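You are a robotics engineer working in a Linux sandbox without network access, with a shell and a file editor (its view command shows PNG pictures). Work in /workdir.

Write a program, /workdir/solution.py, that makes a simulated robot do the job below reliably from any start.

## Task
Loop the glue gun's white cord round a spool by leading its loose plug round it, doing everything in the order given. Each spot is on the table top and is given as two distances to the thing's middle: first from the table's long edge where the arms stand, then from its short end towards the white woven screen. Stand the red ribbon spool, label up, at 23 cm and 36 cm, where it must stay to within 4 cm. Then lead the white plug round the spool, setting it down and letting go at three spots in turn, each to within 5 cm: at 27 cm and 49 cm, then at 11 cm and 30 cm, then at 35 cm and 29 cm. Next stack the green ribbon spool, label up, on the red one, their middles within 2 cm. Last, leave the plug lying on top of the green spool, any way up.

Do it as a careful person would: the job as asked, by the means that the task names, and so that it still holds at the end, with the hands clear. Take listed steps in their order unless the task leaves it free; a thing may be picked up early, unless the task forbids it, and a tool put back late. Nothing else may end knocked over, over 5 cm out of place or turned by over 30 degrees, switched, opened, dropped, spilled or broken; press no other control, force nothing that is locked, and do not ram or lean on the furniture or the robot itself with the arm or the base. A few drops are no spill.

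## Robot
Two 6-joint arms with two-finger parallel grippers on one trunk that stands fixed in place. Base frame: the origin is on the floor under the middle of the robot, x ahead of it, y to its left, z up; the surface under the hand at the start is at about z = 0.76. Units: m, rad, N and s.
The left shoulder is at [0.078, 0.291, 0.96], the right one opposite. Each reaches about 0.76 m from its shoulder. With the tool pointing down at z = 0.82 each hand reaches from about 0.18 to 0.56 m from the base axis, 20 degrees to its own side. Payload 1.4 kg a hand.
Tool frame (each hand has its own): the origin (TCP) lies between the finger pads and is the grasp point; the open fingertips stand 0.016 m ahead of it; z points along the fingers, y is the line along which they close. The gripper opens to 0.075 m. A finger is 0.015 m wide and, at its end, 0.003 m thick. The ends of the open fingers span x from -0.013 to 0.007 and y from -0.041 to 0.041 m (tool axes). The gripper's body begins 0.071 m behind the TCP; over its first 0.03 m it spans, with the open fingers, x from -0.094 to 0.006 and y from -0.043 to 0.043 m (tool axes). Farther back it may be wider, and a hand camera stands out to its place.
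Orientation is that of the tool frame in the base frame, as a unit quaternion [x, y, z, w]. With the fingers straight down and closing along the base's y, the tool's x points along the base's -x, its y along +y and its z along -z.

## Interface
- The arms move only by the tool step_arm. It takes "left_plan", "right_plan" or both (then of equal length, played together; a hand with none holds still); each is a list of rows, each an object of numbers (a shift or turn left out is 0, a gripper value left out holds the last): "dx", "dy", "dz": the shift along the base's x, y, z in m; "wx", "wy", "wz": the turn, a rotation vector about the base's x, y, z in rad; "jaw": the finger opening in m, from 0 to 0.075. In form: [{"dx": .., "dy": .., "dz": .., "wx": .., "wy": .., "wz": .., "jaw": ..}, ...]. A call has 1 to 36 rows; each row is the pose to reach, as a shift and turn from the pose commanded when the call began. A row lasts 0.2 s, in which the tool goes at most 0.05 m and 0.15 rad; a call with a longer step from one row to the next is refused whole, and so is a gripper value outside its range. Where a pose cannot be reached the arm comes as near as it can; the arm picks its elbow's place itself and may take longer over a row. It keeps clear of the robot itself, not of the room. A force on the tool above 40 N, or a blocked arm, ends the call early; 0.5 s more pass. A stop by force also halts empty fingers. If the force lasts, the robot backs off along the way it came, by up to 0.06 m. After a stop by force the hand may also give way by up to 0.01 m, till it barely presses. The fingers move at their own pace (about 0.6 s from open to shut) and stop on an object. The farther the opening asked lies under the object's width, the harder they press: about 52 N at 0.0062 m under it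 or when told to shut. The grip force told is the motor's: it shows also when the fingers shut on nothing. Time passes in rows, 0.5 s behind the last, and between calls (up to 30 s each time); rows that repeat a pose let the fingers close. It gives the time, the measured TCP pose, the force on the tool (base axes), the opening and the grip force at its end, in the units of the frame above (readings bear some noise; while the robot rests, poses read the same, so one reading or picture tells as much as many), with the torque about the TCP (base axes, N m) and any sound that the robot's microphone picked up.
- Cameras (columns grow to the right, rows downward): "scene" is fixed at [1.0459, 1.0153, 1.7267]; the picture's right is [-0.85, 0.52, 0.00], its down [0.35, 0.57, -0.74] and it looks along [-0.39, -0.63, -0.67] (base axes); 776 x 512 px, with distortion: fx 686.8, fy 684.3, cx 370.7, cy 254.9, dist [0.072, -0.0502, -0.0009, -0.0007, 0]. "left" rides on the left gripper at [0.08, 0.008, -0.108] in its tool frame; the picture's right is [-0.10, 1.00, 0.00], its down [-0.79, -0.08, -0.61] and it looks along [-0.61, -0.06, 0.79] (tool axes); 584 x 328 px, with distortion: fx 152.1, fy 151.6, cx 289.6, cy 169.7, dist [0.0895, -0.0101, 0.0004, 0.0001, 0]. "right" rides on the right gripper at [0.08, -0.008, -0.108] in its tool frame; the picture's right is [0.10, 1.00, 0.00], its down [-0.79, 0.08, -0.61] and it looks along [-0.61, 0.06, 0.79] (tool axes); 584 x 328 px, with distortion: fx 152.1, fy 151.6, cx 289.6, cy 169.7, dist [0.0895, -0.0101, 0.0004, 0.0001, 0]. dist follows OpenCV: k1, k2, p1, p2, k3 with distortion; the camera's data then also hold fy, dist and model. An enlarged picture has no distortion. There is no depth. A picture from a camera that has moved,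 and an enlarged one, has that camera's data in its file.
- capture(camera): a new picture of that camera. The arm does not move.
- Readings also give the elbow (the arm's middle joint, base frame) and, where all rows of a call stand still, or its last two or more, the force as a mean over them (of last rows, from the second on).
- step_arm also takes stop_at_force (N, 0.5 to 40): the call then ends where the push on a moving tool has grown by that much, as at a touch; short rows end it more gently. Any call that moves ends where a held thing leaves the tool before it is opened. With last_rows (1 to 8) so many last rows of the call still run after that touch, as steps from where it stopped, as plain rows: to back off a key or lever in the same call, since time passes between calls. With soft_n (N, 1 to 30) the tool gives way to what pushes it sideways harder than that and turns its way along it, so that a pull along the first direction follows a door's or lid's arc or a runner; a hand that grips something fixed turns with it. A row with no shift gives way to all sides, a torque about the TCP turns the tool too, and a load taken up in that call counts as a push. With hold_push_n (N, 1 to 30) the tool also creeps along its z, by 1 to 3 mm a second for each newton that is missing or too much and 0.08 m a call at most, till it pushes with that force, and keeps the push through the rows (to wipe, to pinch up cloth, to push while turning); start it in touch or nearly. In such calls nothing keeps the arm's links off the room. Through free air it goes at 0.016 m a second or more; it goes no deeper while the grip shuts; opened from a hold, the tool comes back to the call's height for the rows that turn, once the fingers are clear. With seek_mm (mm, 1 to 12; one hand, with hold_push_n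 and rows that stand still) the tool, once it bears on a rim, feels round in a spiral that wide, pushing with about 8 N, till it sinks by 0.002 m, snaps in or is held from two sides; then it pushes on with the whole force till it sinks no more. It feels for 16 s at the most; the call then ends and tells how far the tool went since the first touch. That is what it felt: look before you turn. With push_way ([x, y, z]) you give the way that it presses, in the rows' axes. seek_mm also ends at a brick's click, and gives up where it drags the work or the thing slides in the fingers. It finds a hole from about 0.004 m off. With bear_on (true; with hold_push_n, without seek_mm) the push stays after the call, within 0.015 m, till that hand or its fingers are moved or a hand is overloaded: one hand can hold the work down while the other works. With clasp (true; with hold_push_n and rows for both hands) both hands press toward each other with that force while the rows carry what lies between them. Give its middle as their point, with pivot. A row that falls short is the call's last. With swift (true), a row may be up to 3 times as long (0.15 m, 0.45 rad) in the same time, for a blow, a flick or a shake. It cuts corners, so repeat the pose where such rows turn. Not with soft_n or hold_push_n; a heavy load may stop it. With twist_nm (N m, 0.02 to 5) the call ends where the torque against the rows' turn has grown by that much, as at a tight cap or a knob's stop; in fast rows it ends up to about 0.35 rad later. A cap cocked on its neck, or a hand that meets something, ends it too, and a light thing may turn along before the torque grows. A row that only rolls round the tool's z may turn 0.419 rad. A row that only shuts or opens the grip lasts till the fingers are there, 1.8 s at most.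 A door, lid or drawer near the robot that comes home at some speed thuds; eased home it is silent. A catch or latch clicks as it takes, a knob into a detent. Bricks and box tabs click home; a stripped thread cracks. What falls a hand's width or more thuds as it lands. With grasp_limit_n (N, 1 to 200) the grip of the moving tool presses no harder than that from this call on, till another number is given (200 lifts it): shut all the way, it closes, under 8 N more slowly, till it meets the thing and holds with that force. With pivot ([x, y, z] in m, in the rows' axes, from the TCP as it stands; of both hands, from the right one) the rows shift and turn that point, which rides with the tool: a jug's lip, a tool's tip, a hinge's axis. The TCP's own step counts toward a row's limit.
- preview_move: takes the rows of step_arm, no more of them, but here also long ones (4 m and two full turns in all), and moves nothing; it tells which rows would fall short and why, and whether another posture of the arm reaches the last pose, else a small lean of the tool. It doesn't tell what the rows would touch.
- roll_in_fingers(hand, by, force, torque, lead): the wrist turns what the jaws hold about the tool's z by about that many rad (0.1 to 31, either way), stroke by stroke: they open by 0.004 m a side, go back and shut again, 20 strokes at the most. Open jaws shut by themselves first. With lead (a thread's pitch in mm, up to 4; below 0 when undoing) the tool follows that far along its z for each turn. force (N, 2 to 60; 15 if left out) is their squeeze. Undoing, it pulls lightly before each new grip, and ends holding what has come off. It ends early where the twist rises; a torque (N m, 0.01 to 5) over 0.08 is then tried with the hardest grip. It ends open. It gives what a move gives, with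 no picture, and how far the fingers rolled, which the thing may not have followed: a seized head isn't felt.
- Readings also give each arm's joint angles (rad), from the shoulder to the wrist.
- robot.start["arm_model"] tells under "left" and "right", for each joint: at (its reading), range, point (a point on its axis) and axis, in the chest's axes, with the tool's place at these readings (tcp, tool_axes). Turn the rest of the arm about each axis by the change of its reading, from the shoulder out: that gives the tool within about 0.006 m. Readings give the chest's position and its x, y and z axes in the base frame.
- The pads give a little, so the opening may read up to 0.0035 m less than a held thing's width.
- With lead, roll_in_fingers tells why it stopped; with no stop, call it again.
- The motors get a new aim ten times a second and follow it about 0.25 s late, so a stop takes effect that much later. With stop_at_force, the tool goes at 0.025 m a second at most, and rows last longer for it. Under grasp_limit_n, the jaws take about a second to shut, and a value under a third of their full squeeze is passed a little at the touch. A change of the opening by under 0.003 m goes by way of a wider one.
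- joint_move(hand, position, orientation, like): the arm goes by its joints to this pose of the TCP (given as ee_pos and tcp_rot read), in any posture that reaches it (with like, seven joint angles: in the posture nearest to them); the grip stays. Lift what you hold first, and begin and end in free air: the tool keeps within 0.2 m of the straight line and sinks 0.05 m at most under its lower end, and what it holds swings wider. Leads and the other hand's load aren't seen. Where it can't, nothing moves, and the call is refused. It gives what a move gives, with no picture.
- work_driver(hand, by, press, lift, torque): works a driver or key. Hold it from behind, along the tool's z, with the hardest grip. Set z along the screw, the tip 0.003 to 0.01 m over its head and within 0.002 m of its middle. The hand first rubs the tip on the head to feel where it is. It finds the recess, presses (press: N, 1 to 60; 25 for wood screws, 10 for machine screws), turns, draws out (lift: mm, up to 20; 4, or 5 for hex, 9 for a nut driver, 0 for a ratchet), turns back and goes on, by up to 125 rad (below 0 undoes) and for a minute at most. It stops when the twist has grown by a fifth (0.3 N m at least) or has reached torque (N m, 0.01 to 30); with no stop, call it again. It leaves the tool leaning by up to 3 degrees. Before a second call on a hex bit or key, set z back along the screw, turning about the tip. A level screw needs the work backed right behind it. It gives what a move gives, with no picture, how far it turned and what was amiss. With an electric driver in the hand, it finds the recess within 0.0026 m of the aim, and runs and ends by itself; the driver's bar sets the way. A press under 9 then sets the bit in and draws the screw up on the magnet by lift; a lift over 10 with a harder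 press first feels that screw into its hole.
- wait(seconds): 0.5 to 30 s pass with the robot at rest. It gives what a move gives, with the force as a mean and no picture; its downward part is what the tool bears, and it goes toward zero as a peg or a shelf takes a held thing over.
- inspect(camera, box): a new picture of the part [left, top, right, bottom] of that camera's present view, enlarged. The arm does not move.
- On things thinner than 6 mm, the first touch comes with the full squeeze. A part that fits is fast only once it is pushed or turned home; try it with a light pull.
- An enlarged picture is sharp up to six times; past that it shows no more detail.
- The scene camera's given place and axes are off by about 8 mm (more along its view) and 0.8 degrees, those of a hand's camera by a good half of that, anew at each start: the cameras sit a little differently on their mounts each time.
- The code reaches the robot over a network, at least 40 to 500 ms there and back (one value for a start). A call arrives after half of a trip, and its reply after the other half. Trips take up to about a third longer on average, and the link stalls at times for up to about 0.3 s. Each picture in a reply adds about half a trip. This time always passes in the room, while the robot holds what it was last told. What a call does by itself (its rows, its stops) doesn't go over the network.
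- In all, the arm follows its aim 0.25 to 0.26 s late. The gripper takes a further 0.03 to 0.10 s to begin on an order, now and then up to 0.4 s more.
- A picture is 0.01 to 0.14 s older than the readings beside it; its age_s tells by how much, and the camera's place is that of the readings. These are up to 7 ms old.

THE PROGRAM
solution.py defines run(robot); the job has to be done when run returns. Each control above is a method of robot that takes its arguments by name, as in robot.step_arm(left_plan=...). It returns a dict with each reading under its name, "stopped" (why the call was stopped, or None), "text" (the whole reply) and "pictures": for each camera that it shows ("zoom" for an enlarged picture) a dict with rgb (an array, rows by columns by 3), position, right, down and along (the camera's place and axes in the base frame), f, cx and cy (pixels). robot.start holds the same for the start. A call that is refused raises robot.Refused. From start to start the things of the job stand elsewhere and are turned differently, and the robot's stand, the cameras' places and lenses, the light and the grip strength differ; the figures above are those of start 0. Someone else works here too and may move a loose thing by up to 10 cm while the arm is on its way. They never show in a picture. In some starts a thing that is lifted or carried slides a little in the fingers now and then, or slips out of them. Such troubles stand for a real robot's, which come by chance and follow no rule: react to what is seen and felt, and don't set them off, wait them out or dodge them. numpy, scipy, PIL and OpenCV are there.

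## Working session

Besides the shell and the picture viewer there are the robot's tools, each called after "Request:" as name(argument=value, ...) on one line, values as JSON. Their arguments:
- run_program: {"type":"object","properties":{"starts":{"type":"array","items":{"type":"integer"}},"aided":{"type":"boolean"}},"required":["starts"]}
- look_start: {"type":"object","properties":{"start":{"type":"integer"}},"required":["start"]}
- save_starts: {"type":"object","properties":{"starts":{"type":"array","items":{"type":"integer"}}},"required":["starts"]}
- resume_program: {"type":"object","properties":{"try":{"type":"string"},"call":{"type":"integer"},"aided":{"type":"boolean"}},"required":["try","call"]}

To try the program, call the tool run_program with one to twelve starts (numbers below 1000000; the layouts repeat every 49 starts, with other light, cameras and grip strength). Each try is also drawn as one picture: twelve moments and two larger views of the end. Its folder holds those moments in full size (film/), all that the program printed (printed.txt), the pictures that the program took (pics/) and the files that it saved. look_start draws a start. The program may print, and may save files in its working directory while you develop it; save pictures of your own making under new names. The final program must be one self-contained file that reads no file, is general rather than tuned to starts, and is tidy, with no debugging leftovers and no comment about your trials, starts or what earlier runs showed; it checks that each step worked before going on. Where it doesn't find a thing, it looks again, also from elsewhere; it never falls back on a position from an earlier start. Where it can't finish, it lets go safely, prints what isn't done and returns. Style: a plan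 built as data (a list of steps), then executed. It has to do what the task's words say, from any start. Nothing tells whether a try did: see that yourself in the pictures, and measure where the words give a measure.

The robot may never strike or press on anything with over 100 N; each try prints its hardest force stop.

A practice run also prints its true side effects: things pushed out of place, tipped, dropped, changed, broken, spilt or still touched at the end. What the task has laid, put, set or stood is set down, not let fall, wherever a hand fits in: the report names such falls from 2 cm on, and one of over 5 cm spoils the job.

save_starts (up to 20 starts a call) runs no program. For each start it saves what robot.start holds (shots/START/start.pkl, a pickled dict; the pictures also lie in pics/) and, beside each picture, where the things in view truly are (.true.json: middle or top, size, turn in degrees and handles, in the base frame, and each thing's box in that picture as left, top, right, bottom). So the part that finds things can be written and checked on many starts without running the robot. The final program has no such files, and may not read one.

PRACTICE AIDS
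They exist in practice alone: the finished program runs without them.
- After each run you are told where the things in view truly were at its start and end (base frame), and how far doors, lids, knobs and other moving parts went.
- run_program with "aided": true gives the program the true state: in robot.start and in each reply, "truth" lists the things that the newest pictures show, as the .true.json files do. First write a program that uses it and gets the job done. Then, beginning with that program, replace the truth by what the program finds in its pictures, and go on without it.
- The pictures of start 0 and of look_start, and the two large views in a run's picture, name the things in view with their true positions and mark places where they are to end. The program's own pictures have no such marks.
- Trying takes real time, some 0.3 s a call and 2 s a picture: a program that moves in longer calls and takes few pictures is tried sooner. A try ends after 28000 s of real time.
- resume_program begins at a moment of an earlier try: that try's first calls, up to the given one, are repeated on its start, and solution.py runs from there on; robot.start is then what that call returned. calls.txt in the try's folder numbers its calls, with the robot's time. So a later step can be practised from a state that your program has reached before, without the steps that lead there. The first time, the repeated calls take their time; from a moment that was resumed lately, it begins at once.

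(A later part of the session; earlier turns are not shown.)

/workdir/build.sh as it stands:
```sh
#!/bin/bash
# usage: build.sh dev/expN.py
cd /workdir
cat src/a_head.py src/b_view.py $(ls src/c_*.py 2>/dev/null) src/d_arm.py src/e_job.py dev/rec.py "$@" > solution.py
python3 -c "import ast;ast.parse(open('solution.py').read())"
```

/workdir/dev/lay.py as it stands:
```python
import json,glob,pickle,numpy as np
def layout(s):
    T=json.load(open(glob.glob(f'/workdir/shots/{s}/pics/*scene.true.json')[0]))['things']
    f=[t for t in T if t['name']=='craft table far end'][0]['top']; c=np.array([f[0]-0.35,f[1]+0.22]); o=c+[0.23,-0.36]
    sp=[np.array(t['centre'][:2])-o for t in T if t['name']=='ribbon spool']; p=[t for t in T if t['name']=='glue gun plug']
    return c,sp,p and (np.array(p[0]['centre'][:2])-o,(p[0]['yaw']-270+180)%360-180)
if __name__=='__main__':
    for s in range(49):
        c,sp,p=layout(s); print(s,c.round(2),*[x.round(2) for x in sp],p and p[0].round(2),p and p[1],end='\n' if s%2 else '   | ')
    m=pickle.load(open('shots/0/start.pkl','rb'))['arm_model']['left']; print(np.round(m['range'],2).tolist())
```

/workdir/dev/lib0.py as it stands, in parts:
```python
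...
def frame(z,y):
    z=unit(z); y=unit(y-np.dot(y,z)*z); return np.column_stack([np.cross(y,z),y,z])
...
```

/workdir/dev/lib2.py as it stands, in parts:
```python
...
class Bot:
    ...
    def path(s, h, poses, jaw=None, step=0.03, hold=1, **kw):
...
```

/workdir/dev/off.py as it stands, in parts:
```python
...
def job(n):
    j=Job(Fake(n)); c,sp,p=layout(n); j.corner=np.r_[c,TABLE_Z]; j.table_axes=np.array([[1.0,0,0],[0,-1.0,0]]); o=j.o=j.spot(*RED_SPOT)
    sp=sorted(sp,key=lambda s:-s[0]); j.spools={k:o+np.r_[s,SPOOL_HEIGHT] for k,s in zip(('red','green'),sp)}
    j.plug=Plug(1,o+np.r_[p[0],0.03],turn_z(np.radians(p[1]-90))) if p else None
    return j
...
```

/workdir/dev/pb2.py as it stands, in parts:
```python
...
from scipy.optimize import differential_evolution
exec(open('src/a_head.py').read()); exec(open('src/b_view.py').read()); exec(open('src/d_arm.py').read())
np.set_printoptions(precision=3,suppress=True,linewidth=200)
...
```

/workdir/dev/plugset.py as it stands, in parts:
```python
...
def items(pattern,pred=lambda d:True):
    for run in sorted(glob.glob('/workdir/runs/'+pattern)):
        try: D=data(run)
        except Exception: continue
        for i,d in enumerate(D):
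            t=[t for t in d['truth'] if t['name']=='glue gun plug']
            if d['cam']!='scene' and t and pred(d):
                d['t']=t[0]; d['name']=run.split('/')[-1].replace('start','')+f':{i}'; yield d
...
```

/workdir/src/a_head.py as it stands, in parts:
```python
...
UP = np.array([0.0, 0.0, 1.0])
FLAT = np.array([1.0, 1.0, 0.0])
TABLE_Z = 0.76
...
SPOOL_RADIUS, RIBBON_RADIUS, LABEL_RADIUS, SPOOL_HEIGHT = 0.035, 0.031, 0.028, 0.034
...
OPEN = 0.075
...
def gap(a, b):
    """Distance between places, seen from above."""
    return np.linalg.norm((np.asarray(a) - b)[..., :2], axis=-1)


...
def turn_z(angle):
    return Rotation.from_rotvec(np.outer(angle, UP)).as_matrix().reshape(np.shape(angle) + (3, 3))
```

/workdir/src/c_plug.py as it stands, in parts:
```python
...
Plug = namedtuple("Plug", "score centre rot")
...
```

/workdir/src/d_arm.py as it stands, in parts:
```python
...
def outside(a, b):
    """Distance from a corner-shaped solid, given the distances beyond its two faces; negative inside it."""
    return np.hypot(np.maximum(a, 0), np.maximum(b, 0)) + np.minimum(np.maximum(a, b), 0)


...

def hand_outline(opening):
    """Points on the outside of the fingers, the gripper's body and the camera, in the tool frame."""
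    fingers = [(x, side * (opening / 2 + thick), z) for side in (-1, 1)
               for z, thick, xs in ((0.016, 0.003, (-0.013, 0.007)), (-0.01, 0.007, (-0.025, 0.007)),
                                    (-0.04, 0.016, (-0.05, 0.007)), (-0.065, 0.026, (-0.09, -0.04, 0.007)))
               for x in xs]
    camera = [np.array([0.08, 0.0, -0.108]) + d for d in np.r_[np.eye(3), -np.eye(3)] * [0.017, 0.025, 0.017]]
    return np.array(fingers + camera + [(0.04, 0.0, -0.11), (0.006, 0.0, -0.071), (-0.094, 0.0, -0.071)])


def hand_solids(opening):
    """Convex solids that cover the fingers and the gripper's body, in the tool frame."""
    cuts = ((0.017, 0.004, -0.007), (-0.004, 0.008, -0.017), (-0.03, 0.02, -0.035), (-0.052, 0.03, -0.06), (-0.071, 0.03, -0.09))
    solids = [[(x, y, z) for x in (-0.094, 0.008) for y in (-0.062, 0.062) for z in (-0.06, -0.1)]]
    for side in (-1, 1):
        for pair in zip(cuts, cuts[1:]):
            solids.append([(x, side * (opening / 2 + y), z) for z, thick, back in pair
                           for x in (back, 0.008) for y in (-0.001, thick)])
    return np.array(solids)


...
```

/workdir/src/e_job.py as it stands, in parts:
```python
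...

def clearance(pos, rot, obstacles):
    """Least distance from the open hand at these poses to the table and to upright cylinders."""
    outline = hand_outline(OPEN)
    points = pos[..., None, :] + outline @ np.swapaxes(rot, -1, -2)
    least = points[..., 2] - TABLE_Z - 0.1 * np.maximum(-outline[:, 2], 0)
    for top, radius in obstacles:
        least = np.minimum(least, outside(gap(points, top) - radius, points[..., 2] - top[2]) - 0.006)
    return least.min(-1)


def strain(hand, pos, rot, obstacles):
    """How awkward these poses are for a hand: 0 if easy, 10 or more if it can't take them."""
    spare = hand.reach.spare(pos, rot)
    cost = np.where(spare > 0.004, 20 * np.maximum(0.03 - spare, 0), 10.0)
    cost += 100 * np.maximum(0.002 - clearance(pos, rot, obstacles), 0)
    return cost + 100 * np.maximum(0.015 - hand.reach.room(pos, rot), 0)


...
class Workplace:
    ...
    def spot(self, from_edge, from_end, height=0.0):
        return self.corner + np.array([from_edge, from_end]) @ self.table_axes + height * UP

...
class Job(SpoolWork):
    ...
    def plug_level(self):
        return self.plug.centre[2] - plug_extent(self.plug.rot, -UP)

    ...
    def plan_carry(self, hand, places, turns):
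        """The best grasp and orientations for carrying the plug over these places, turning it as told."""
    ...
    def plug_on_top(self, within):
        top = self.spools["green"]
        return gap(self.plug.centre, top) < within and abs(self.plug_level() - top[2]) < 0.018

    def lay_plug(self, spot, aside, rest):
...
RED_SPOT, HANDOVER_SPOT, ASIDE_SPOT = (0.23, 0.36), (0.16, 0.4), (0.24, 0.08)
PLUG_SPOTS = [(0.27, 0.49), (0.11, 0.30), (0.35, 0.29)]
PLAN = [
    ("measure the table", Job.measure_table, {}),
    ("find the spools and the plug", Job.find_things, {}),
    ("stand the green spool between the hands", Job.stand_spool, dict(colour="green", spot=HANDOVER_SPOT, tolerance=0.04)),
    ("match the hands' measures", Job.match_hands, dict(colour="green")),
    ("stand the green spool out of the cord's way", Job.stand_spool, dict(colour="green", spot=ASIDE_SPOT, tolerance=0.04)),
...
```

```bash
cd /workdir && sed -n 300,345p src/e_job.py; ls runs | tail -8; grep -n "STEP lay" -A40 runs/024_start39/log.txt | cut -c1-200
```

```text
                found = measure_foot(hand.look(foot + 0.02 * UP, 0.07), "red", foot)
                note_foot(self, foot, found)
                if found is not None:
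                    self.spools["red"] = self.spools["green"] + found - foot - SPOOL_HEIGHT * UP
                    return found - foot
        return None

    def stack_spools(self, spot, aside):
        """Stand the green spool on the red one at its spot, until they are seen to be so."""
        hand = self.hands[0]
        for attempt in range(7):
            offset = self.stack_offset(hand)
            if offset is not None and gap(self.spools["red"], self.spot(*spot)) < 0.032:
                if gap(offset, 0.0) < (0.011 if attempt < 3 else 0.016):
                    return
                plan = self.plan_spool("green", self.spools["green"] + offset)
                if plan and self.grip_spool(plan[0], "green", plan[1]):
                    self.carry_spool(plan[0], "green", self.spools["green"] + offset, plan[1])
                continue
            self.stand_spool("green", aside, 0.12)
            self.study_spool(hand, "red")
            self.stand_spool("red", spot, 0.015)
            plan = self.plan_spool("green", self.spools["red"] + SPOOL_HEIGHT * UP)
            if plan is None:
                self.stand_spool("green", aside, 0.03)
            elif self.hover_over(plan[0], "red", plan[2]) and self.grip_spool(plan[0], "green", plan[1]):
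                self.carry_spool(plan[0], "green", self.spools["red"] + SPOOL_HEIGHT * UP, plan[2], base="red")
        raise Unfinished("the green spool would not stand on the red one")


class Job(SpoolWork):
    """Finding and moving the plug, and the job as a whole."""

    def __init__(self, robot):
        super().__init__(robot)
        self.plug_seen_by = self.plug_start = self.easy_heading = None
        self.plug_missed = False

    def plug_level(self):
        return self.plug.centre[2] - plug_extent(self.plug.rot, -UP)

    def locate_plug(self, hand, guess, within):
        """Measure the plug from two sides with a hand's camera; True if both pictures show it near the guess."""
        levels = [TABLE_Z] + [top[2] for top in self.spools.values() if gap(top, guess) < 0.05 and guess[2] > top[2]]
        views, found, self.plug_seen_by = [], [], None
        for side in np.sign(hand.reach.base[1]) * np.array([-0.07, 0.07]):
023_start37
023_start4
024_start18
024_start22
024_start37
024_start39
024_start4
024_start43
139:STEP lay the plug on the green spool call 300
140-  plan left 0.501 [29. -0. -0. -0.]
141-  plan right 11.1195 [ 40.  -0. -11.  -0.]
142-   spool green l [ 0.4 -0.6  6.6] err [ 0.2  0.7 -0.2] i 67 call 303
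143-   TRACK 0.62 [13.6  6.5  1.7] -132/4/-12 el89 | [13.5  5.9  2. ] -131.0 2 i 68 call 306
144-  down -0.0112 0.0003 -0.021
145-   TRACK 0.32 [13.4  5.9  2.3] -133/-16/-2 el77 | [13.2  5.8  2.1] -131.0 13 i 69 call 313
146-  opening 0.0293 [-0.0004  0.0001 -0.001 ] level -0.0062
147-   WAY 0 l [13.   6.3 17.8] off [ 0.6 -0.2  0.9] 1 0.0293
148-   WAY 1 l [13.1  7.3 17.7] off [0.  0.2 0.9] 1 0.0293
149-   WAY 2 l [-5.8  3.7 21.2] off [-0.4  0.2  0.4] 1 0.0293
150-   WAY 3 l [ 0.   0.5 12.6] off [0.2 0.  0. ] 1 0.0293
151-   WAY 4 l [ 0.4  0.3 12. ] off [-0.1  0.3 -0.3] 1 0.0293
152-  down -0.0222 0.0047 -0.0031
153-   HELD [0.2 0.4 7.6] 0.029
154-end.h plug [-0.1  0.2  6.9] -116.0 4 [-4.2 -9.1  1.7] [-0.5 -3.4  3.3] call 334 t 573.6
155-   FIND 0.65 [0.  0.8 2.8] -105/18/-15 el76 | [-0.4  0.4  5.1] -105.0 15 i 71 call 340
156-   FIND 0.66 [0.1 1.4 5.7] -105/11/-19 el61 | [-0.4  0.4  5.1] -105.0 15 i 72 call 343
157-     heights 26.0 -2.0 25.0 miss 0.001 [0.6479 0.6559]
158-   PLUG 0.65 [0.8 1.4 3. ] -106/15/-17 el62 | [-0.4  0.4  5.1] -105.0 15 i 72 call 343
159-   spool green l [-1.4 -2.   7.3] err [-1.8  1.6  2.1] i 73 call 346
160-   spool green l [-2.  -2.4  4.1] err [-2.4  1.2 -1.1] i 74 call 349
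161-   FOOT [-2. -7.  0.] [-4.2 -9.1  3.4] [ 0.4 -3.6  5.2] i 75
162-  plan left 0.6508 [ 34. -11.  -0. -26.]
163-  plan right 6.0063 [ 69. -29. -34. -26.]
164-   TRACK 0.34 [0.2 1.2 5.4] -105/17/-24 el84 | [-0.4  0.4  5.1] -105.0 15 i 76 call 353
165-  down 0.0168 0.0007 -0.0198
166-   TRACK -0.06 [-1.  -0.1  4.5] -95/9/-23 el80 | [-1.4 -0.3  4.2] -96.0 10 i 77 call 360
167-  opening 0.0296 [-0.0033  0.0007 -0.0014] level 0.0218
168-   WAY 0 l [ 0.1  1.5 14.1] off [0.1 0.2 0.9] 1 0.0296
169-   WAY 1 l [12.2  6.2 14.7] off [ 0.3 -0.1  0.3] 0 0.0296
170-   WAY 2 l [12.8  5.9  5.7] off [-0.2  0.2 -0.7] 1 0.0296
171-  down 0.005 0.0007 -0.0125
172-   HELD [12.5  6.   3.7] 0.03
173-end.h plug [11.3  4.7  2.5] -128.0 7 [-5.  -9.2  1.7] [ 0.7 -4.1  1.7] call 374 t 643.9
174-   FIND 0.57 [11.7  5.9  2.6] -121/-8/-14 el68 | [11.7  5.   2. ] -122.0 3 i 79 call 380
175-   FIND 0.76 [11.5  5.9  2. ] -125/6/-7 el66 | [11.7  5.   2. ] -122.0 3 i 80 call 383
176-     heights -9.0 -6.0 -11.0 miss 0.0038 [0.5768 0.7646]
177-   PLUG 0.67 [11.4  5.9  3.1] -123/1/-10 el65 | [11.7  5.   2. ] -122.0 3 i 80 call 383
178-  miss [ 0.0098  0.0005 -0.    ]
179-PLAN green left 4.5837
```

```bash
cd /workdir && for s in 43 37 4 22 18; do echo == $s; grep "STEP lay" -A400 runs/024_start$s/log.txt | grep -v "WAY\|plan" | head -34 | cut -c1-150; done
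```

```text
== 43
STEP lay the plug on the green spool call 301
   spool green l [0.1 1.5 7.3] err [ 0.1 -0.5  0.5] i 68 call 304
   TRACK 0.62 [12.3  7.8  3. ] 5/-21/-46 el48 | [11.2  7.   2. ] 31.0 51 i 69 call 307
  down 0.0023 0.0003 -0.0139
   TRACK 0.41 [11.9  8.2  2.7] 11/-20/-44 el32 | [11.2  7.   2. ] 31.0 51 i 70 call 317
  opening 0.046 [-0.0006  0.001   0.0007] level 0.0073
  down -0.0027 0.0005 -0.0087
   HELD [-0.7  1.4  9.8] 0.046
end.h plug [0.1 1.5 8.8] 56.0 48 [-0.5  2.3  1.7] [-0.   2.   5.1] call 334 t 520.1
   FIND 0.48 [2.9 2.2 8.9] 48/-51/-11 el60 | [1.8 1.8 8.2] 58.0 50 i 72 call 340
   FIND 0.39 [3.1 2.5 8. ] 50/-44/-10 el73 | [1.8 1.8 8.2] 58.0 50 i 73 call 343
     heights 12.0 10.0 2.0 miss 0.0006 [0.4719 0.388 ]
   PLUG 0.43 [3.2 2.2 7.9] 48/-48/-11 el73 | [1.8 1.8 8.2] 58.0 50 i 73 call 343
   spool green l [0.4 1.4 6.9] err [ 0.4 -0.6  0.1] i 74 call 346
   spool green l [-0.4  1.9  8.1] err [-0.4 -0.1  1.3] i 75 call 349
   FOOT [-0.1  0.   0. ] [-0.5  2.3  3.4] [-0.   2.   6.8] i 76
   FIND 0.27 [2.3 1.6 8.9] 51/-53/-4 el70 | [1.8 1.8 8.2] 58.0 50 i 77 call 353
   FIND 0.40 [2.9 2.4 9. ] 47/-49/-12 el70 | [1.8 1.8 8.2] 58.0 50 i 78 call 356
     heights 24.0 9.0 9.0 miss 0.0001 [0.2708 0.3613]
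   PLUG 0.32 [2.7 2.  8. ] 49/-51/-8 el72 | [1.8 1.8 8.2] 58.0 50 i 78 call 356
   spool green l [1.  1.9 6.8] err [ 1.  -0.1  0. ] i 79 call 357
  on top? [0.0168 0.0006 0.0122] 0.8073
   spool green l [0.4 1.5 7. ] err [ 0.4 -0.5  0.2] i 80 call 360
   spool green l [-0.1  1.9  6.6] err [-0.1 -0.1 -0.2] i 81 call 363
   TRACK 0.11 [1.8 2.  9. ] 50/-51/-9 el21 | [1.8 1.8 8.2] 58.0 50 i 82 call 365
   spool green l [0.5 1.6 6.9] err [ 0.5 -0.4  0.1] i 83 call 368
   spool green l [-0.2  2.   8. ] err [-0.2  0.   1.2] i 84 call 371
   FOOT [0. 0. 0.] [-0.5  2.3  3.4] [-0.   2.   6.8] i 85
   FIND 0.18 [2.3 1.5 8.8] 50/-51/-13 el71 | [1.8 1.8 8.2] 58.0 50 i 86 call 375
   FIND 0.43 [2.9 2.5 9. ] 51/-49/-7 el70 | [1.8 1.8 8.2] 58.0 50 i 87 call 378
     heights 26.0 9.0 12.0 miss 0.0004 [0.1536 0.4289]
   PLUG 0.29 [2.7 2.  7.8] 51/-49/-9 el72 | [1.8 1.8 8.2] 58.0 50 i 87 call 378
   spool green l [0.9 1.9 7. ] err [ 0.9 -0.1  0.2] i 88 call 379
  on top? [0.0181 0.001  0.0085] 0.8063
== 37
STEP lay the plug on the green spool call 321
   spool green l [-0.5  0.4  7.9] err [-0.5  0.5  1.1] i 71 call 324
   TRACK 0.27 [13.6  6.9  2. ] 151/-1/-86 el43 | [13.2  6.8  1.5] 147.0 80 i 72 call 327
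  down 0.0026 0.0008 -0.0109
   TRACK 0.18 [12.9  6.6  2. ] 148/-1/-79 el25 | [13.2  6.8  1.5] 147.0 80 i 73 call 336
  opening 0.0403 [-0.0011 -0.001   0.0003] level 0.0076
  down -0.0081 0.0004 -0.0099
   HELD [-1.   0.9  9.8] 0.04
end.h plug [ 0.3 -0.1  8.3] -177.0 89 [-0.3  0.2  1.7] [ 0.1 -0.2  5.1] call 355 t 645.6
   FIND 0.45 [ 2.  -1.7  6.9] 162/-2/-65 el57 | [ 1.2 -0.3  8.5] 137.0 73 i 75 call 361
   FIND 0.67 [ 1.3 -1.3  7.5] 159/4/-68 el62 | [ 1.2 -0.3  8.5] 137.0 73 i 76 call 364
     heights 6.0 1.0 7.0 miss 0.0046 [0.4535 0.6795]
   PLUG 0.57 [ 1.9 -1.5  6.8] 160/2/-66 el62 | [ 1.2 -0.3  8.5] 137.0 73 i 76 call 364
   spool green l [0.2 0.1 6.9] err [0.1 0.3 0.1] i 77 call 367
   spool green l [-0.6  0.6  8. ] err [-0.7  0.8  1.2] i 78 call 370
   FOOT [0.1 0.  0. ] [-0.3  0.2  3.4] [ 0.1 -0.2  6.8] i 79
   FIND 0.45 [ 1.7 -1.6  7.1] 161/0/-64 el58 | [ 1.2 -0.3  8.5] 137.0 73 i 80 call 374
   FIND 0.64 [ 1.3 -1.2  7.6] 159/4/-67 el62 | [ 1.2 -0.3  8.5] 137.0 73 i 81 call 377
     heights 7.0 3.0 8.0 miss 0.0023 [0.453  0.6484]
   PLUG 0.55 [ 1.8 -1.5  6.8] 160/3/-66 el62 | [ 1.2 -0.3  8.5] 137.0 73 i 81 call 377
   spool green l [-0.1 -0.5  6.8] err [-0.2 -0.3  0. ] i 82 call 378
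  on top? [ 0.0184 -0.01   -0.0004] 0.8055
   spool green l [0.3 0.1 6.8] err [0.2 0.3 0. ] i 83 call 381
   spool green l [-0.3  0.5  7.8] err [-0.4  0.7  1. ] i 84 call 384
   TRACK 0.16 [ 3.2 -1.9  8. ] 159/-17/-67 el35 | [ 1.2 -0.3  8.5] 137.0 73 i 85 call 386
   TRACK 0.13 [ 2.9 -1.7  7.9] 161/-18/-67 el36 | [ 1.2 -0.3  8.5] 137.0 73 i 86 call 388
  opening 0.0294 [0.0011 0.0015 0.0031] level 0.0455
  down -0.0073 0.0009 -0.0133
   HELD [-0.6  1.1  9.8] 0.029
end.h plug [-0.7  0.6  9.9] 162.0 65 [-0.3  0.2  1.7] [ 0.1 -0.3  5.1] call 406 t 742.1
   FIND 0.77 [-1.2  3.8  6.5] 140/-4/-2 el70 | [-1.8  3.4  6.9] 141.0 4 i 88 call 412
   FIND 0.76 [-2.   3.6  7.3] 140/-9/-24 el70 | [-1.8  3.4  6.9] 141.0 4 i 89 call 415
     heights -18.0 -12.0 -3.0 miss 0.005 [0.7775 0.7635]
   PLUG 0.77 [-1.7  3.9  7.6] 140/-8/-14 el69 | [-1.8  3.4  6.9] 141.0 4 i 89 call 415
== 4
STEP lay the plug on the green spool call 260
   spool green l [0.  1.2 8.1] err [ 0.3 -0.4  1.3] i 59 call 263
   TRACK 0.46 [14.1  8.   3.6] -50/-8/5 el37 | [12.9  8.4  2. ] -51.0 2 i 60 call 266
  down 0.0038 0.0004 -0.0111
   TRACK 0.44 [13.2  8.   3.6] -50/-0/4 el17 | [12.9  8.4  2. ] -51.0 2 i 61 call 275
  opening 0.0296 [ 0.0003 -0.001   0.002 ] level 0.0088
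  down -0.0044 -0.0002 -0.0108
   HELD [-0.8  2.2 10.5] 0.029
end.h plug [-0.7  2.7  8.8] -44.0 1 [-0.8  1.7  1.7] [-0.2  1.6  5.1] call 293 t 444.9
   FIND 0.44 [2.5 0.8 7.6] -27/-27/3 el59 | [0.3 2.2 8.5] -30.0 37 i 63 call 299
   FIND 0.42 [ 1.7 -0.   7.7] -28/-22/-4 el70 | [0.3 2.2 8.5] -30.0 37 i 64 call 302
     heights -21.0 5.0 4.0 miss 0.0091 [0.4525 0.4196]
   PLUG 0.44 [2.2 0.2 7.3] -27/-25/-0 el70 | [0.3 2.2 8.5] -30.0 37 i 64 call 302
   spool green l [0.7 0.7 7.1] err [ 0.9 -0.9  0.3] i 65 call 305
   spool green l [0.1 1.  7.8] err [ 0.3 -0.6  1. ] i 66 call 308
   FOOT [-0.1 -0.1  0. ] [-0.8  1.7  3.4] [-0.2  1.6  6.8] i 67
   FIND 0.58 [ 1.1 -0.7  6.5] -25/-23/1 el69 | [0.3 2.2 8.5] -30.0 37 i 68 call 312
   FIND 0.44 [2.  0.4 8.4] -32/-25/-6 el57 | [0.3 2.2 8.5] -30.0 37 i 69 call 315
     heights 20.0 22.0 12.0 miss 0.0014 [0.6937 0.4441]
   PLUG 0.57 [1.5 0.4 8.8] -30/-26/-0 el57 | [0.3 2.2 8.5] -30.0 37 i 69 call 315
   spool green l [ 0.4 -0.   6.9] err [ 0.6 -1.6  0.1] i 70 call 316
  on top? [0.0105 0.0037 0.0191] 0.8215
end plug [0.3 2.2 8.5] -30.0 37 [-0.8  1.7  1.7] [-0.2  1.6  5.1] call 320 t 498.8
RESULT done
== 22
STEP lay the plug on the green spool call 313
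   spool green l [ 0.3 -0.1  6.8] err [0.  0.8 0. ] i 73 call 316
   TRACK 0.68 [13.   8.5  2.7] 164/3/6 el52 | [12.7  7.7  2. ] 162.0 4 i 74 call 319
  down -0.0046 0.0002 -0.0098
   TRACK 0.44 [12.8  8.3  2.8] 164/5/-0 el31 | [12.7  7.7  2. ] 162.0 4 i 75 call 330
  opening 0.0294 [-0.0009  0.0009 -0.0008] level 0.0004
  down -0.0009 0.0005 -0.0091
   HELD [0.4 0.2 9.8] 0.029
end.h plug [ 1.  -0.6  8.8] -174.0 4 [-0.2 -1.3  1.7] [ 0.5 -1.1  5.1] call 347 t 653.2
   FIND 0.55 [ 0.3 -0.3  9.4] 172/-23/-21 el62 | [ 0.6 -0.6  8.9] 178.0 37 i 77 call 353
   FIND 0.55 [ 0.1 -0.2  9. ] 170/-2/-18 el67 | [ 0.6 -0.6  8.9] 178.0 37 i 78 call 356
     heights -6.0 -5.0 -9.0 miss 0.0039 [0.562  0.5496]
   PLUG 0.56 [-0.  -0.2  9.8] 171/-13/-20 el66 | [ 0.6 -0.6  8.9] 178.0 37 i 78 call 356
   spool green l [ 0.3 -0.2  7. ] err [-0.2  0.8  0.2] i 79 call 359
   spool green l [ 0.4 -0.2  6.9] err [-0.1  0.8  0.1] i 80 call 362
   FOOT [-0.7 -0.2  0. ] [-0.2 -1.3  3.4] [ 0.5 -1.   6.8] i 81
   FIND 0.52 [ 0.3 -0.4  9.2] 172/-24/-20 el62 | [ 0.6 -0.6  8.9] 178.0 37 i 82 call 366
   FIND 0.62 [ 0.2 -0.1  8.5] 170/-9/-19 el66 | [ 0.6 -0.6  8.9] 178.0 37 i 83 call 369
     heights -8.0 -6.0 -14.0 miss 0.0045 [0.5278 0.6188]
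   PLUG 0.57 [-0.  -0.1  9.9] 171/-15/-20 el66 | [ 0.6 -0.6  8.9] 178.0 37 i 83 call 369
   spool green l [ 0.1 -0.2  7.1] err [-0.4  0.8  0.3] i 84 call 370
  on top? [-0.0017  0.001   0.0276] 0.8289
end plug [ 0.6 -0.6  8.9] 178.0 37 [-0.2 -1.3  1.7] [ 0.5 -1.   5.1] call 374 t 718.0
RESULT done
== 18
STEP lay the plug on the green spool call 280
   spool green l [-0.4  1.   6.7] err [-0.5 -0.7 -0.1] i 62 call 283
   TRACK 0.90 [12.8  6.2  1.1] -132/-1/12 el76 | [13.2  7.   2. ] -129.0 7 i 63 call 286
  down 0.0139 0.0003 -0.0109
   TRACK 0.27 [12.7  6.9  2.8] -132/-7/5 el69 | [13.2  7.   2. ] -129.0 7 i 64 call 292
  opening 0.0297 [0.0006 0.0001 0.0028] level 0.0189
  down 0.0192 0.0002 -0.0156
   HELD [-0.1  1.8 11.8] 0.03
end.h plug [0.  1.7 8.8] -143.0 9 [0.  1.9 1.7] [0.4 1.9 5.1] call 305 t 467.1
   FIND 0.51 [-1.7  0.4  7.1] -146/-41/-3 el66 | [-1.   1.1  8.2] -141.0 50 i 66 call 311
   FIND 0.48 [-0.4  0.2  5.1] -147/-7/17 el69 | [-1.   1.1  8.2] -141.0 50 i 67 call 314
     heights 0.0 -3.0 10.0 miss 0.0055 [0.507  0.6747]
   PLUG 0.59 [-1.4  0.4  7.4] -142/-45/2 el69 | [-1.   1.1  8.2] -141.0 50 i 67 call 314
   spool green l [0.7 1.7 6.5] err [ 0.3 -0.2 -0.3] i 68 call 317
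   spool green l [-0.4  2.   8.1] err [-0.8  0.1  1.3] i 69 call 320
   FOOT [ 0.1 -0.3  0. ] [0.  1.9 3.4] [0.4 1.9 6.8] i 70
   FIND 0.44 [-1.8 -0.2  5.4] -146/-39/-3 el68 | [-1.   1.1  8.2] -141.0 50 i 71 call 324
   FIND 0.36 [-1.   0.6  6.1] -139/-28/-7 el66 | [-1.   1.1  8.2] -141.0 50 i 72 call 327
     heights -2.0 -23.0 7.0 miss 0.0051 [0.4446 0.6721]
   PLUG 0.56 [-1.5  0.5  7.7] -142/-45/3 el65 | [-1.   1.1  8.2] -141.0 50 i 72 call 327
   spool green l [0.5 1.1 6.3] err [ 0.1 -0.8 -0.5] i 73 call 328
  on top? [-0.0197 -0.006   0.0142] 0.8072
end plug [-1.   1.1  8.2] -141.0 50 [0.  1.9 1.7] [0.4 1.9 5.1] call 332 t 520.8
RESULT done
```

```bash
cd /workdir && cp -r src src_v24 && python3 - <<'E'
import re
p='src/d_arm.py'; s=open(p).read()
a=s.index('def hand_outline'); b=s.index('def hand_solids')
s=s[:a]+'''def hand_outline(opening):
    """Points on the outside of the fingers, the gripper's body and the camera, in the tool frame."""
    fingers = [(x, side * (opening / 2 + thick), z) for side in (-1, 1)
               for z, thick, xs in ((0.016, 0.003, (-0.013, 0.007)), (-0.01, 0.007, (-0.025, 0.007)),
                                    (-0.04, 0.016, (-0.05, -0.02, 0.007)), (-0.065, 0.026, (-0.06, -0.03, 0.007)))
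               for x in xs]
    body = [(x, y, z) for x, z in ((-0.094, -0.065), (-0.094, -0.1), (-0.085, -0.14), (0.007, -0.071))
            for y in np.linspace(-0.06, 0.06, 5)]
    camera = [np.array([0.08, 0.0, -0.108]) + d for d in np.r_[np.eye(3), -np.eye(3)] * [0.017, 0.025, 0.017]]
    return np.array(fingers + body + camera + [(0.04, 0.0, -0.11)])


'''+s[b:]
open(p,'w').write(s)
p='src/e_job.py'; s=open(p).read()
a=s.index('def clearance'); b=s.index('def strain')
s=s[:a]+'''def clearance(pos, rot, obstacles):
    """Least distance from the open hand to the table and to upright cylinders, less a margin that grows behind the fingers."""
    outline = hand_outline(OPEN)
    points, behind = pos[..., None, :] + outline @ np.swapaxes(rot, -1, -2), np.maximum(-outline[:, 2], 0)
    least = points[..., 2] - TABLE_Z - 0.1 * behind
    for top, radius in obstacles:
        margin = 0.006 + np.minimum(0.3 * behind, 0.02)
        least = np.minimum(least, outside(gap(points, top) - radius, points[..., 2] - top[2]) - margin)
    return least.min(-1)


'''+s[b:]
s=s.replace('''        levels = [TABLE_Z] + [top[2] for top in self.spools.values() if gap(top, guess) < 0.05 and guess[2] > top[2]]
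''','''        levels = [TABLE_Z] + sorted(top[2] for top in self.spools.values() if gap(top, guess) < 0.05)[-1:]
''')
s=s.replace('''        return gap(self.plug.centre, top) < within and abs(self.plug_level() - top[2]) < 0.018
''','''        return gap(self.plug.centre, top) < within and self.plug.centre[2] > top[2] - 0.012
''')
open(p,'w').write(s)
E
cat dev/off.py
```

```text
import sys,glob,pickle,json; sys.path.insert(0,'/workdir/dev')
from lay import layout
exec(''.join(open(f'/workdir/src/{f}.py').read() for f in ('a_head','b_view','c_plug','d_arm','e_job')))
def note(*a): pass
class Fake:
    def __init__(s,n): s.start=pickle.load(open(f'/workdir/shots/{n}/start.pkl','rb'))
def job(n):
    j=Job(Fake(n)); c,sp,p=layout(n); j.corner=np.r_[c,TABLE_Z]; j.table_axes=np.array([[1.0,0,0],[0,-1.0,0]]); o=j.o=j.spot(*RED_SPOT)
    sp=sorted(sp,key=lambda s:-s[0]); j.spools={k:o+np.r_[s,SPOOL_HEIGHT] for k,s in zip(('red','green'),sp)}
    j.plug=Plug(1,o+np.r_[p[0],0.03],turn_z(np.radians(p[1]-90))) if p else None
    return j
def txt(p): return '--' if p is None else '%s%2.0f'%(p[0].name[0],np.degrees(np.arccos(-p[1][2,2])))
if __name__=='__main__':
  for n in range(49):
    j=job(n); H=SPOOL_HEIGHT; out=[n,j.corner[:2].round(2)]
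    if len(j.spools)<2: print(n,'?'); continue
    out+=[txt(j.plan_spool('green',j.spot(*s,H))) for s in ((0.2,0.36),(0.16,0.4))]
    j.spools['green']=j.spot(*HANDOVER_SPOT,H); out+=['aside',txt(j.plan_spool('green',j.spot(*ASIDE_SPOT,H)))]
    j.spools['green']=j.spot(*ASIDE_SPOT,H); out+=['red',txt(j.plan_spool('red',j.spot(*RED_SPOT,H)))]
    print(*out,end='\n' if n%2 else '  |  ')
```

```bash
cd /workdir && python3 dev/off.py; cat > dev/off2.py <<'E'
import sys; sys.path.insert(0,'/workdir/dev')
from off import *
import time
seen={}
for n in range(49):
    j=job(n); seen.setdefault(tuple(j.corner[:2].round(2)),n)
for c,n in sorted(seen.items()):
    j=job(n); H=SPOOL_HEIGHT
    for k,step in enumerate(PLAN[7:9]+[None]):
        j.spools={'red':j.spot(*RED_SPOT,H),'green':j.spot(*ASIDE_SPOT,H) if step else j.spot(*RED_SPOT,2*H)}
        out=[]
        for h in range(-180,180,30):
            j.plug=Plug(1,j.spot(*PLUG_SPOTS[k],0.03),turn_z(np.radians(h-90)))
            if step: route=step[2]['route']; places,turns=[j.spot(*r[:3]) for r in route],np.radians([r[3] for r in route])
            else:
                top=j.spools['green']; places=top+np.array([(j.plug.centre-top)*FLAT+0.07*UP,0.1*UP+[-0.07,0.04,0],0.01*UP,0*UP]); turns=np.zeros(4)
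            t=time.time(); cs=[j.plan_carry(hd,places,turns) for hd in j.hands]; b=min(cs,key=lambda c:c.cost)
            out.append('%s%.1f'%(b.hand.name[0],b.cost))
        print(c,k,*out,'t%.2f'%(time.time()-t))
E
python3 dev/off2.py
```

```text
0 [0.2  0.45] r16 r 5 aside l 0 red r21  |  1 [0.2 0.4] r 9 r 0 aside l 0 red r14
2 [0.25 0.45] l14 r11 aside l 0 red l25  |  3 [0.25 0.4 ] r16 r 5 aside l 5 red r23
4 [0.2  0.45] r16 r 5 aside l 0 red r21  |  5 [0.2 0.4] r 9 r 0 aside l 0 red r14
6 [0.2 0.5] r25 r14 aside l 0 red l23  |  7 [0.2 0.5] r25 r14 aside l 0 red r30
8 [0.2 0.5] r25 r14 aside l 0 red l14  |  9 [0.15 0.4 ] r 0 r 0 aside l 0 red r 5
10 [0.15 0.4 ] r 0 r 0 aside l 0 red r 5  |  11 [0.25 0.4 ] r16 r 5 aside l 5 red r23
12 [0.2  0.45] r16 r 5 aside l 0 red r21  |  13 [0.2 0.4] r 7 r 0 aside l 0 red r14
14 [0.25 0.5 ] r32 r21 aside l 0 red l23  |  15 [0.2  0.45] r16 r 5 aside l 0 red r21
16 [0.25 0.5 ] l 5 l 5 aside l 0 red l32  |  17 [0.25 0.45] r25 r11 aside l 0 red r30
18 [0.15 0.45] l 0 r 0 aside l 0 red r14  |  19 [0.2  0.45] r16 r 5 aside l 0 red r21
20 [0.2  0.45] r16 r 5 aside l 0 red r21  |  21 [0.2  0.45] l 2 r 5 aside l 0 red r21
22 [0.15 0.45] r 9 r 0 aside l 0 red r14  |  23 [0.25 0.5 ] l14 r21 aside l 0 red l34
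24 [0.15 0.4 ] r 0 r 0 aside l 0 red r 5  |  25 [0.25 0.5 ] r32 r21 aside l 0 red r39
26 [0.2 0.5] l 7 l 7 aside l 0 red r30  |  27 [0.25 0.5 ] l21 r21 aside l 0 red r39
28 [0.25 0.45] r25 r11 aside l 0 red r30  |  29 [0.2  0.45] r16 r 5 aside l 0 red r21
30 [0.2 0.5] l 0 l 0 aside l 0 red l21  |  31 [0.25 0.4 ] r16 r 5 aside l 5 red r23
32 [0.15 0.4 ] r 0 r 0 aside l 0 red r 5  |  33 [0.25 0.45] l14 r11 aside l 0 red r30
34 [0.25 0.5 ] r32 r21 aside l 0 red l25  |  35 [0.25 0.45] r25 r11 aside l 0 red r32
36 [0.25 0.45] r25 r11 aside l 0 red r30  |  37 [0.2 0.5] l11 r14 aside l 0 red r30
38 [0.2  0.45] r16 r 5 aside l 0 red r21  |  39 [0.25 0.5 ] l16 r21 aside l 0 red r39
40 [0.2 0.4] r 9 r 0 aside l 0 red r16  |  41 [0.25 0.5 ] l 9 l 9 aside l 0 red r39
42 [0.15 0.5 ] l 2 r 7 aside l 0 red r23  |  43 [0.2  0.45] r16 r 5 aside l 0 red r21
44 [0.2  0.45] r16 r 5 aside l 0 red r21  |  45 [0.2 0.5] l 2 l 2 aside l 0 red l16
46 [0.2  0.45] r16 r 5 aside l 0 red r21  |  47 [0.25 0.45] r25 r11 aside l 0 red r30
48 [0.2 0.5] r25 r14 aside l 0 red l21  |  (np.float64(0.15), np.float64(0.4)) 0 r0.2 r0.0 r0.1 r0.1 r0.1 l0.2 r0.2 r0.0 r0.1 r0.1 r0.1 l0.2 t0.45
(np.float64(0.15), np.float64(0.4)) 1 l0.4 l0.2 l0.1 l0.1 l0.1 l0.2 l0.4 l0.2 l0.1 l0.1 l0.1 l0.2 t0.52
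(np.float64(0.15), np.float64(0.4)) 2 l0.1 l0.5 r0.5 l0.1 l0.1 l0.1 l0.1 l0.5 r0.5 l0.1 l0.1 l0.1 t0.49
(np.float64(0.15), np.float64(0.45)) 0 l0.3 r0.3 r0.2 r0.1 l0.2 l0.2 l0.3 r0.3 r0.2 r0.1 l0.2 l0.2 t0.42
(np.float64(0.15), np.float64(0.45)) 1 l0.1 l0.1 l0.1 l0.0 l0.1 l0.1 l0.1 l0.1 l0.1 l0.0 l0.1 l0.1 t0.46
(np.float64(0.15), np.float64(0.45)) 2 l0.1 l0.1 l0.1 l0.1 l0.1 l0.1 l0.1 l0.1 l0.1 l0.1 l0.1 l0.1 t0.47
(np.float64(0.15), np.float64(0.5)) 0 l0.1 l0.3 l0.3 l0.1 l0.1 l0.1 l0.1 l0.3 l0.3 l0.1 l0.1 l0.1 t0.46
(np.float64(0.15), np.float64(0.5)) 1 l0.1 l0.1 l0.1 l0.0 l0.0 l0.1 l0.1 l0.1 l0.1 l0.0 l0.0 l0.1 t0.47
(np.float64(0.15), np.float64(0.5)) 2 l0.1 l0.1 l0.1 l0.0 l0.1 l0.1 l0.1 l0.1 l0.0 l0.0 l0.1 l0.1 t0.48
(np.float64(0.2), np.float64(0.4)) 0 r0.2 r0.1 r0.1 r0.1 r0.4 l0.3 r0.2 r0.1 r0.1 r0.1 r0.4 l0.3 t0.45
(np.float64(0.2), np.float64(0.4)) 1 l0.2 l0.2 l0.2 l0.4 l0.2 l0.2 l0.2 l0.2 l0.2 l0.4 l0.2 l0.2 t0.46
(np.float64(0.2), np.float64(0.4)) 2 l0.2 l0.9 l0.8 l0.3 l0.2 l0.2 l0.2 l0.9 l0.8 l0.3 l0.2 l0.2 t0.47
(np.float64(0.2), np.float64(0.45)) 0 l0.3 r0.3 r0.2 r0.2 l0.2 l0.2 l0.3 r0.3 r0.2 r0.2 l0.2 l0.2 t0.51
(np.float64(0.2), np.float64(0.45)) 1 l0.2 l0.2 l0.1 l0.3 l0.2 l0.2 l0.2 l0.2 l0.1 l0.3 l0.2 l0.2 t0.49
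(np.float64(0.2), np.float64(0.45)) 2 l0.2 l0.8 l0.7 l0.3 l0.2 l0.2 l0.2 l0.8 l0.7 l0.3 l0.2 l0.2 t0.52
(np.float64(0.2), np.float64(0.5)) 0 l0.2 l0.4 r0.3 l0.2 l0.2 l0.2 l0.2 l0.4 r0.3 l0.2 l0.2 l0.2 t0.45
(np.float64(0.2), np.float64(0.5)) 1 l0.1 l0.2 l0.1 l0.2 l0.2 l0.2 l0.1 l0.2 l0.1 l0.2 l0.2 l0.2 t0.48
(np.float64(0.2), np.float64(0.5)) 2 l0.2 l0.5 l0.4 l0.3 l0.2 l0.2 l0.2 l0.5 l0.4 l0.3 l0.2 l0.2 t0.51
(np.float64(0.25), np.float64(0.4)) 0 r0.3 r0.2 r0.2 r0.3 r0.5 l0.3 r0.3 r0.2 r0.2 r0.3 r0.5 l0.3 t0.42
(np.float64(0.25), np.float64(0.4)) 1 l0.3 l0.3 l0.7 l0.7 l0.3 l0.3 l0.3 l0.3 l0.7 l0.7 l0.3 l0.3 t0.48
(np.float64(0.25), np.float64(0.4)) 2 l0.4 l1.4 l1.2 l0.9 l0.3 l0.3 l0.4 l1.4 l1.2 l0.9 l0.3 l0.3 t0.48
(np.float64(0.25), np.float64(0.45)) 0 l0.3 r0.3 r0.2 r0.3 l0.5 l0.3 l0.3 r0.3 r0.2 r0.3 l0.5 l0.3 t0.46
(np.float64(0.25), np.float64(0.45)) 1 l0.2 l0.3 l0.4 l0.7 l0.3 l0.3 l0.2 l0.3 l0.4 l0.7 l0.3 l0.3 t0.51
(np.float64(0.25), np.float64(0.45)) 2 l0.4 l1.1 l0.9 l0.8 l0.3 l0.2 l0.4 l1.1 l0.9 l0.8 l0.3 l0.2 t0.47
(np.float64(0.25), np.float64(0.5)) 0 l0.3 l0.4 r0.3 r0.4 l0.3 l0.2 l0.3 l0.4 r0.3 r0.4 l0.3 l0.2 t0.48
(np.float64(0.25), np.float64(0.5)) 1 l0.2 l0.2 l0.3 l0.7 l0.3 l0.2 l0.2 l0.2 l0.3 l0.7 l0.3 l0.2 t0.46
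(np.float64(0.25), np.float64(0.5)) 2 l0.4 l1.1 l0.9 l0.8 l0.3 l0.2 l0.4 l1.1 l0.9 l0.8 l0.3 l0.2 t0.46
```

```bash
cd /workdir && ./build.sh dev/x.py && cat dev/ph.py
```

```text
"""compact log: ph.py 024_4 ..."""
import sys,re,glob
for a in sys.argv[1:]:
  for r in sorted(glob.glob('/workdir/runs/'+a.replace('_','_start'))):
    out=['==',r.split('/')[-1]]; n=dict(F=0,P=0,G=0,S=0,T=0)
    for l in open(r+'/log.txt'):
        l=re.sub(r'\s+',' ',l).strip().replace('[ ','[').replace(' ]',']')
        for k,w in (('F','FIND'),('P','PLUG'),('G','opening'),('S','spool'),('T','TEXT')): n[k]+=l.startswith(w)
        m=re.match(r'(\S+) plug \[(\S+) (\S+) (\S+)\] (\S+) (\S+) (.*) call (\d+)',l)
        if m:
            sp=' '.join('(%.1f,%.1f%s)'%(float(x),float(y),'' if abs(float(z)-1.7)<.3 or abs(float(z)-5.1)<.3 else ' z'+z) for x,y,z in re.findall(r'\[(\S+) (\S+) (\S+)\]',m[7]) if abs(float(y))<20)
            if not m[1].endswith('.h') or m[1].startswith('end'):
                out.append('\n %s P(%.1f,%.1f,%.1f) h%.0f t%s %s c%s %s'%(m[1],*map(float,m.groups()[1:5]),m[6],sp,m[8],' '.join(k+str(v) for k,v in n.items() if v))); n=dict.fromkeys(n,0)
        if l.startswith(('STOP','UNFIN','CRASH','goal error','bias')): out.append(l[:80])
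    print(*out)
```

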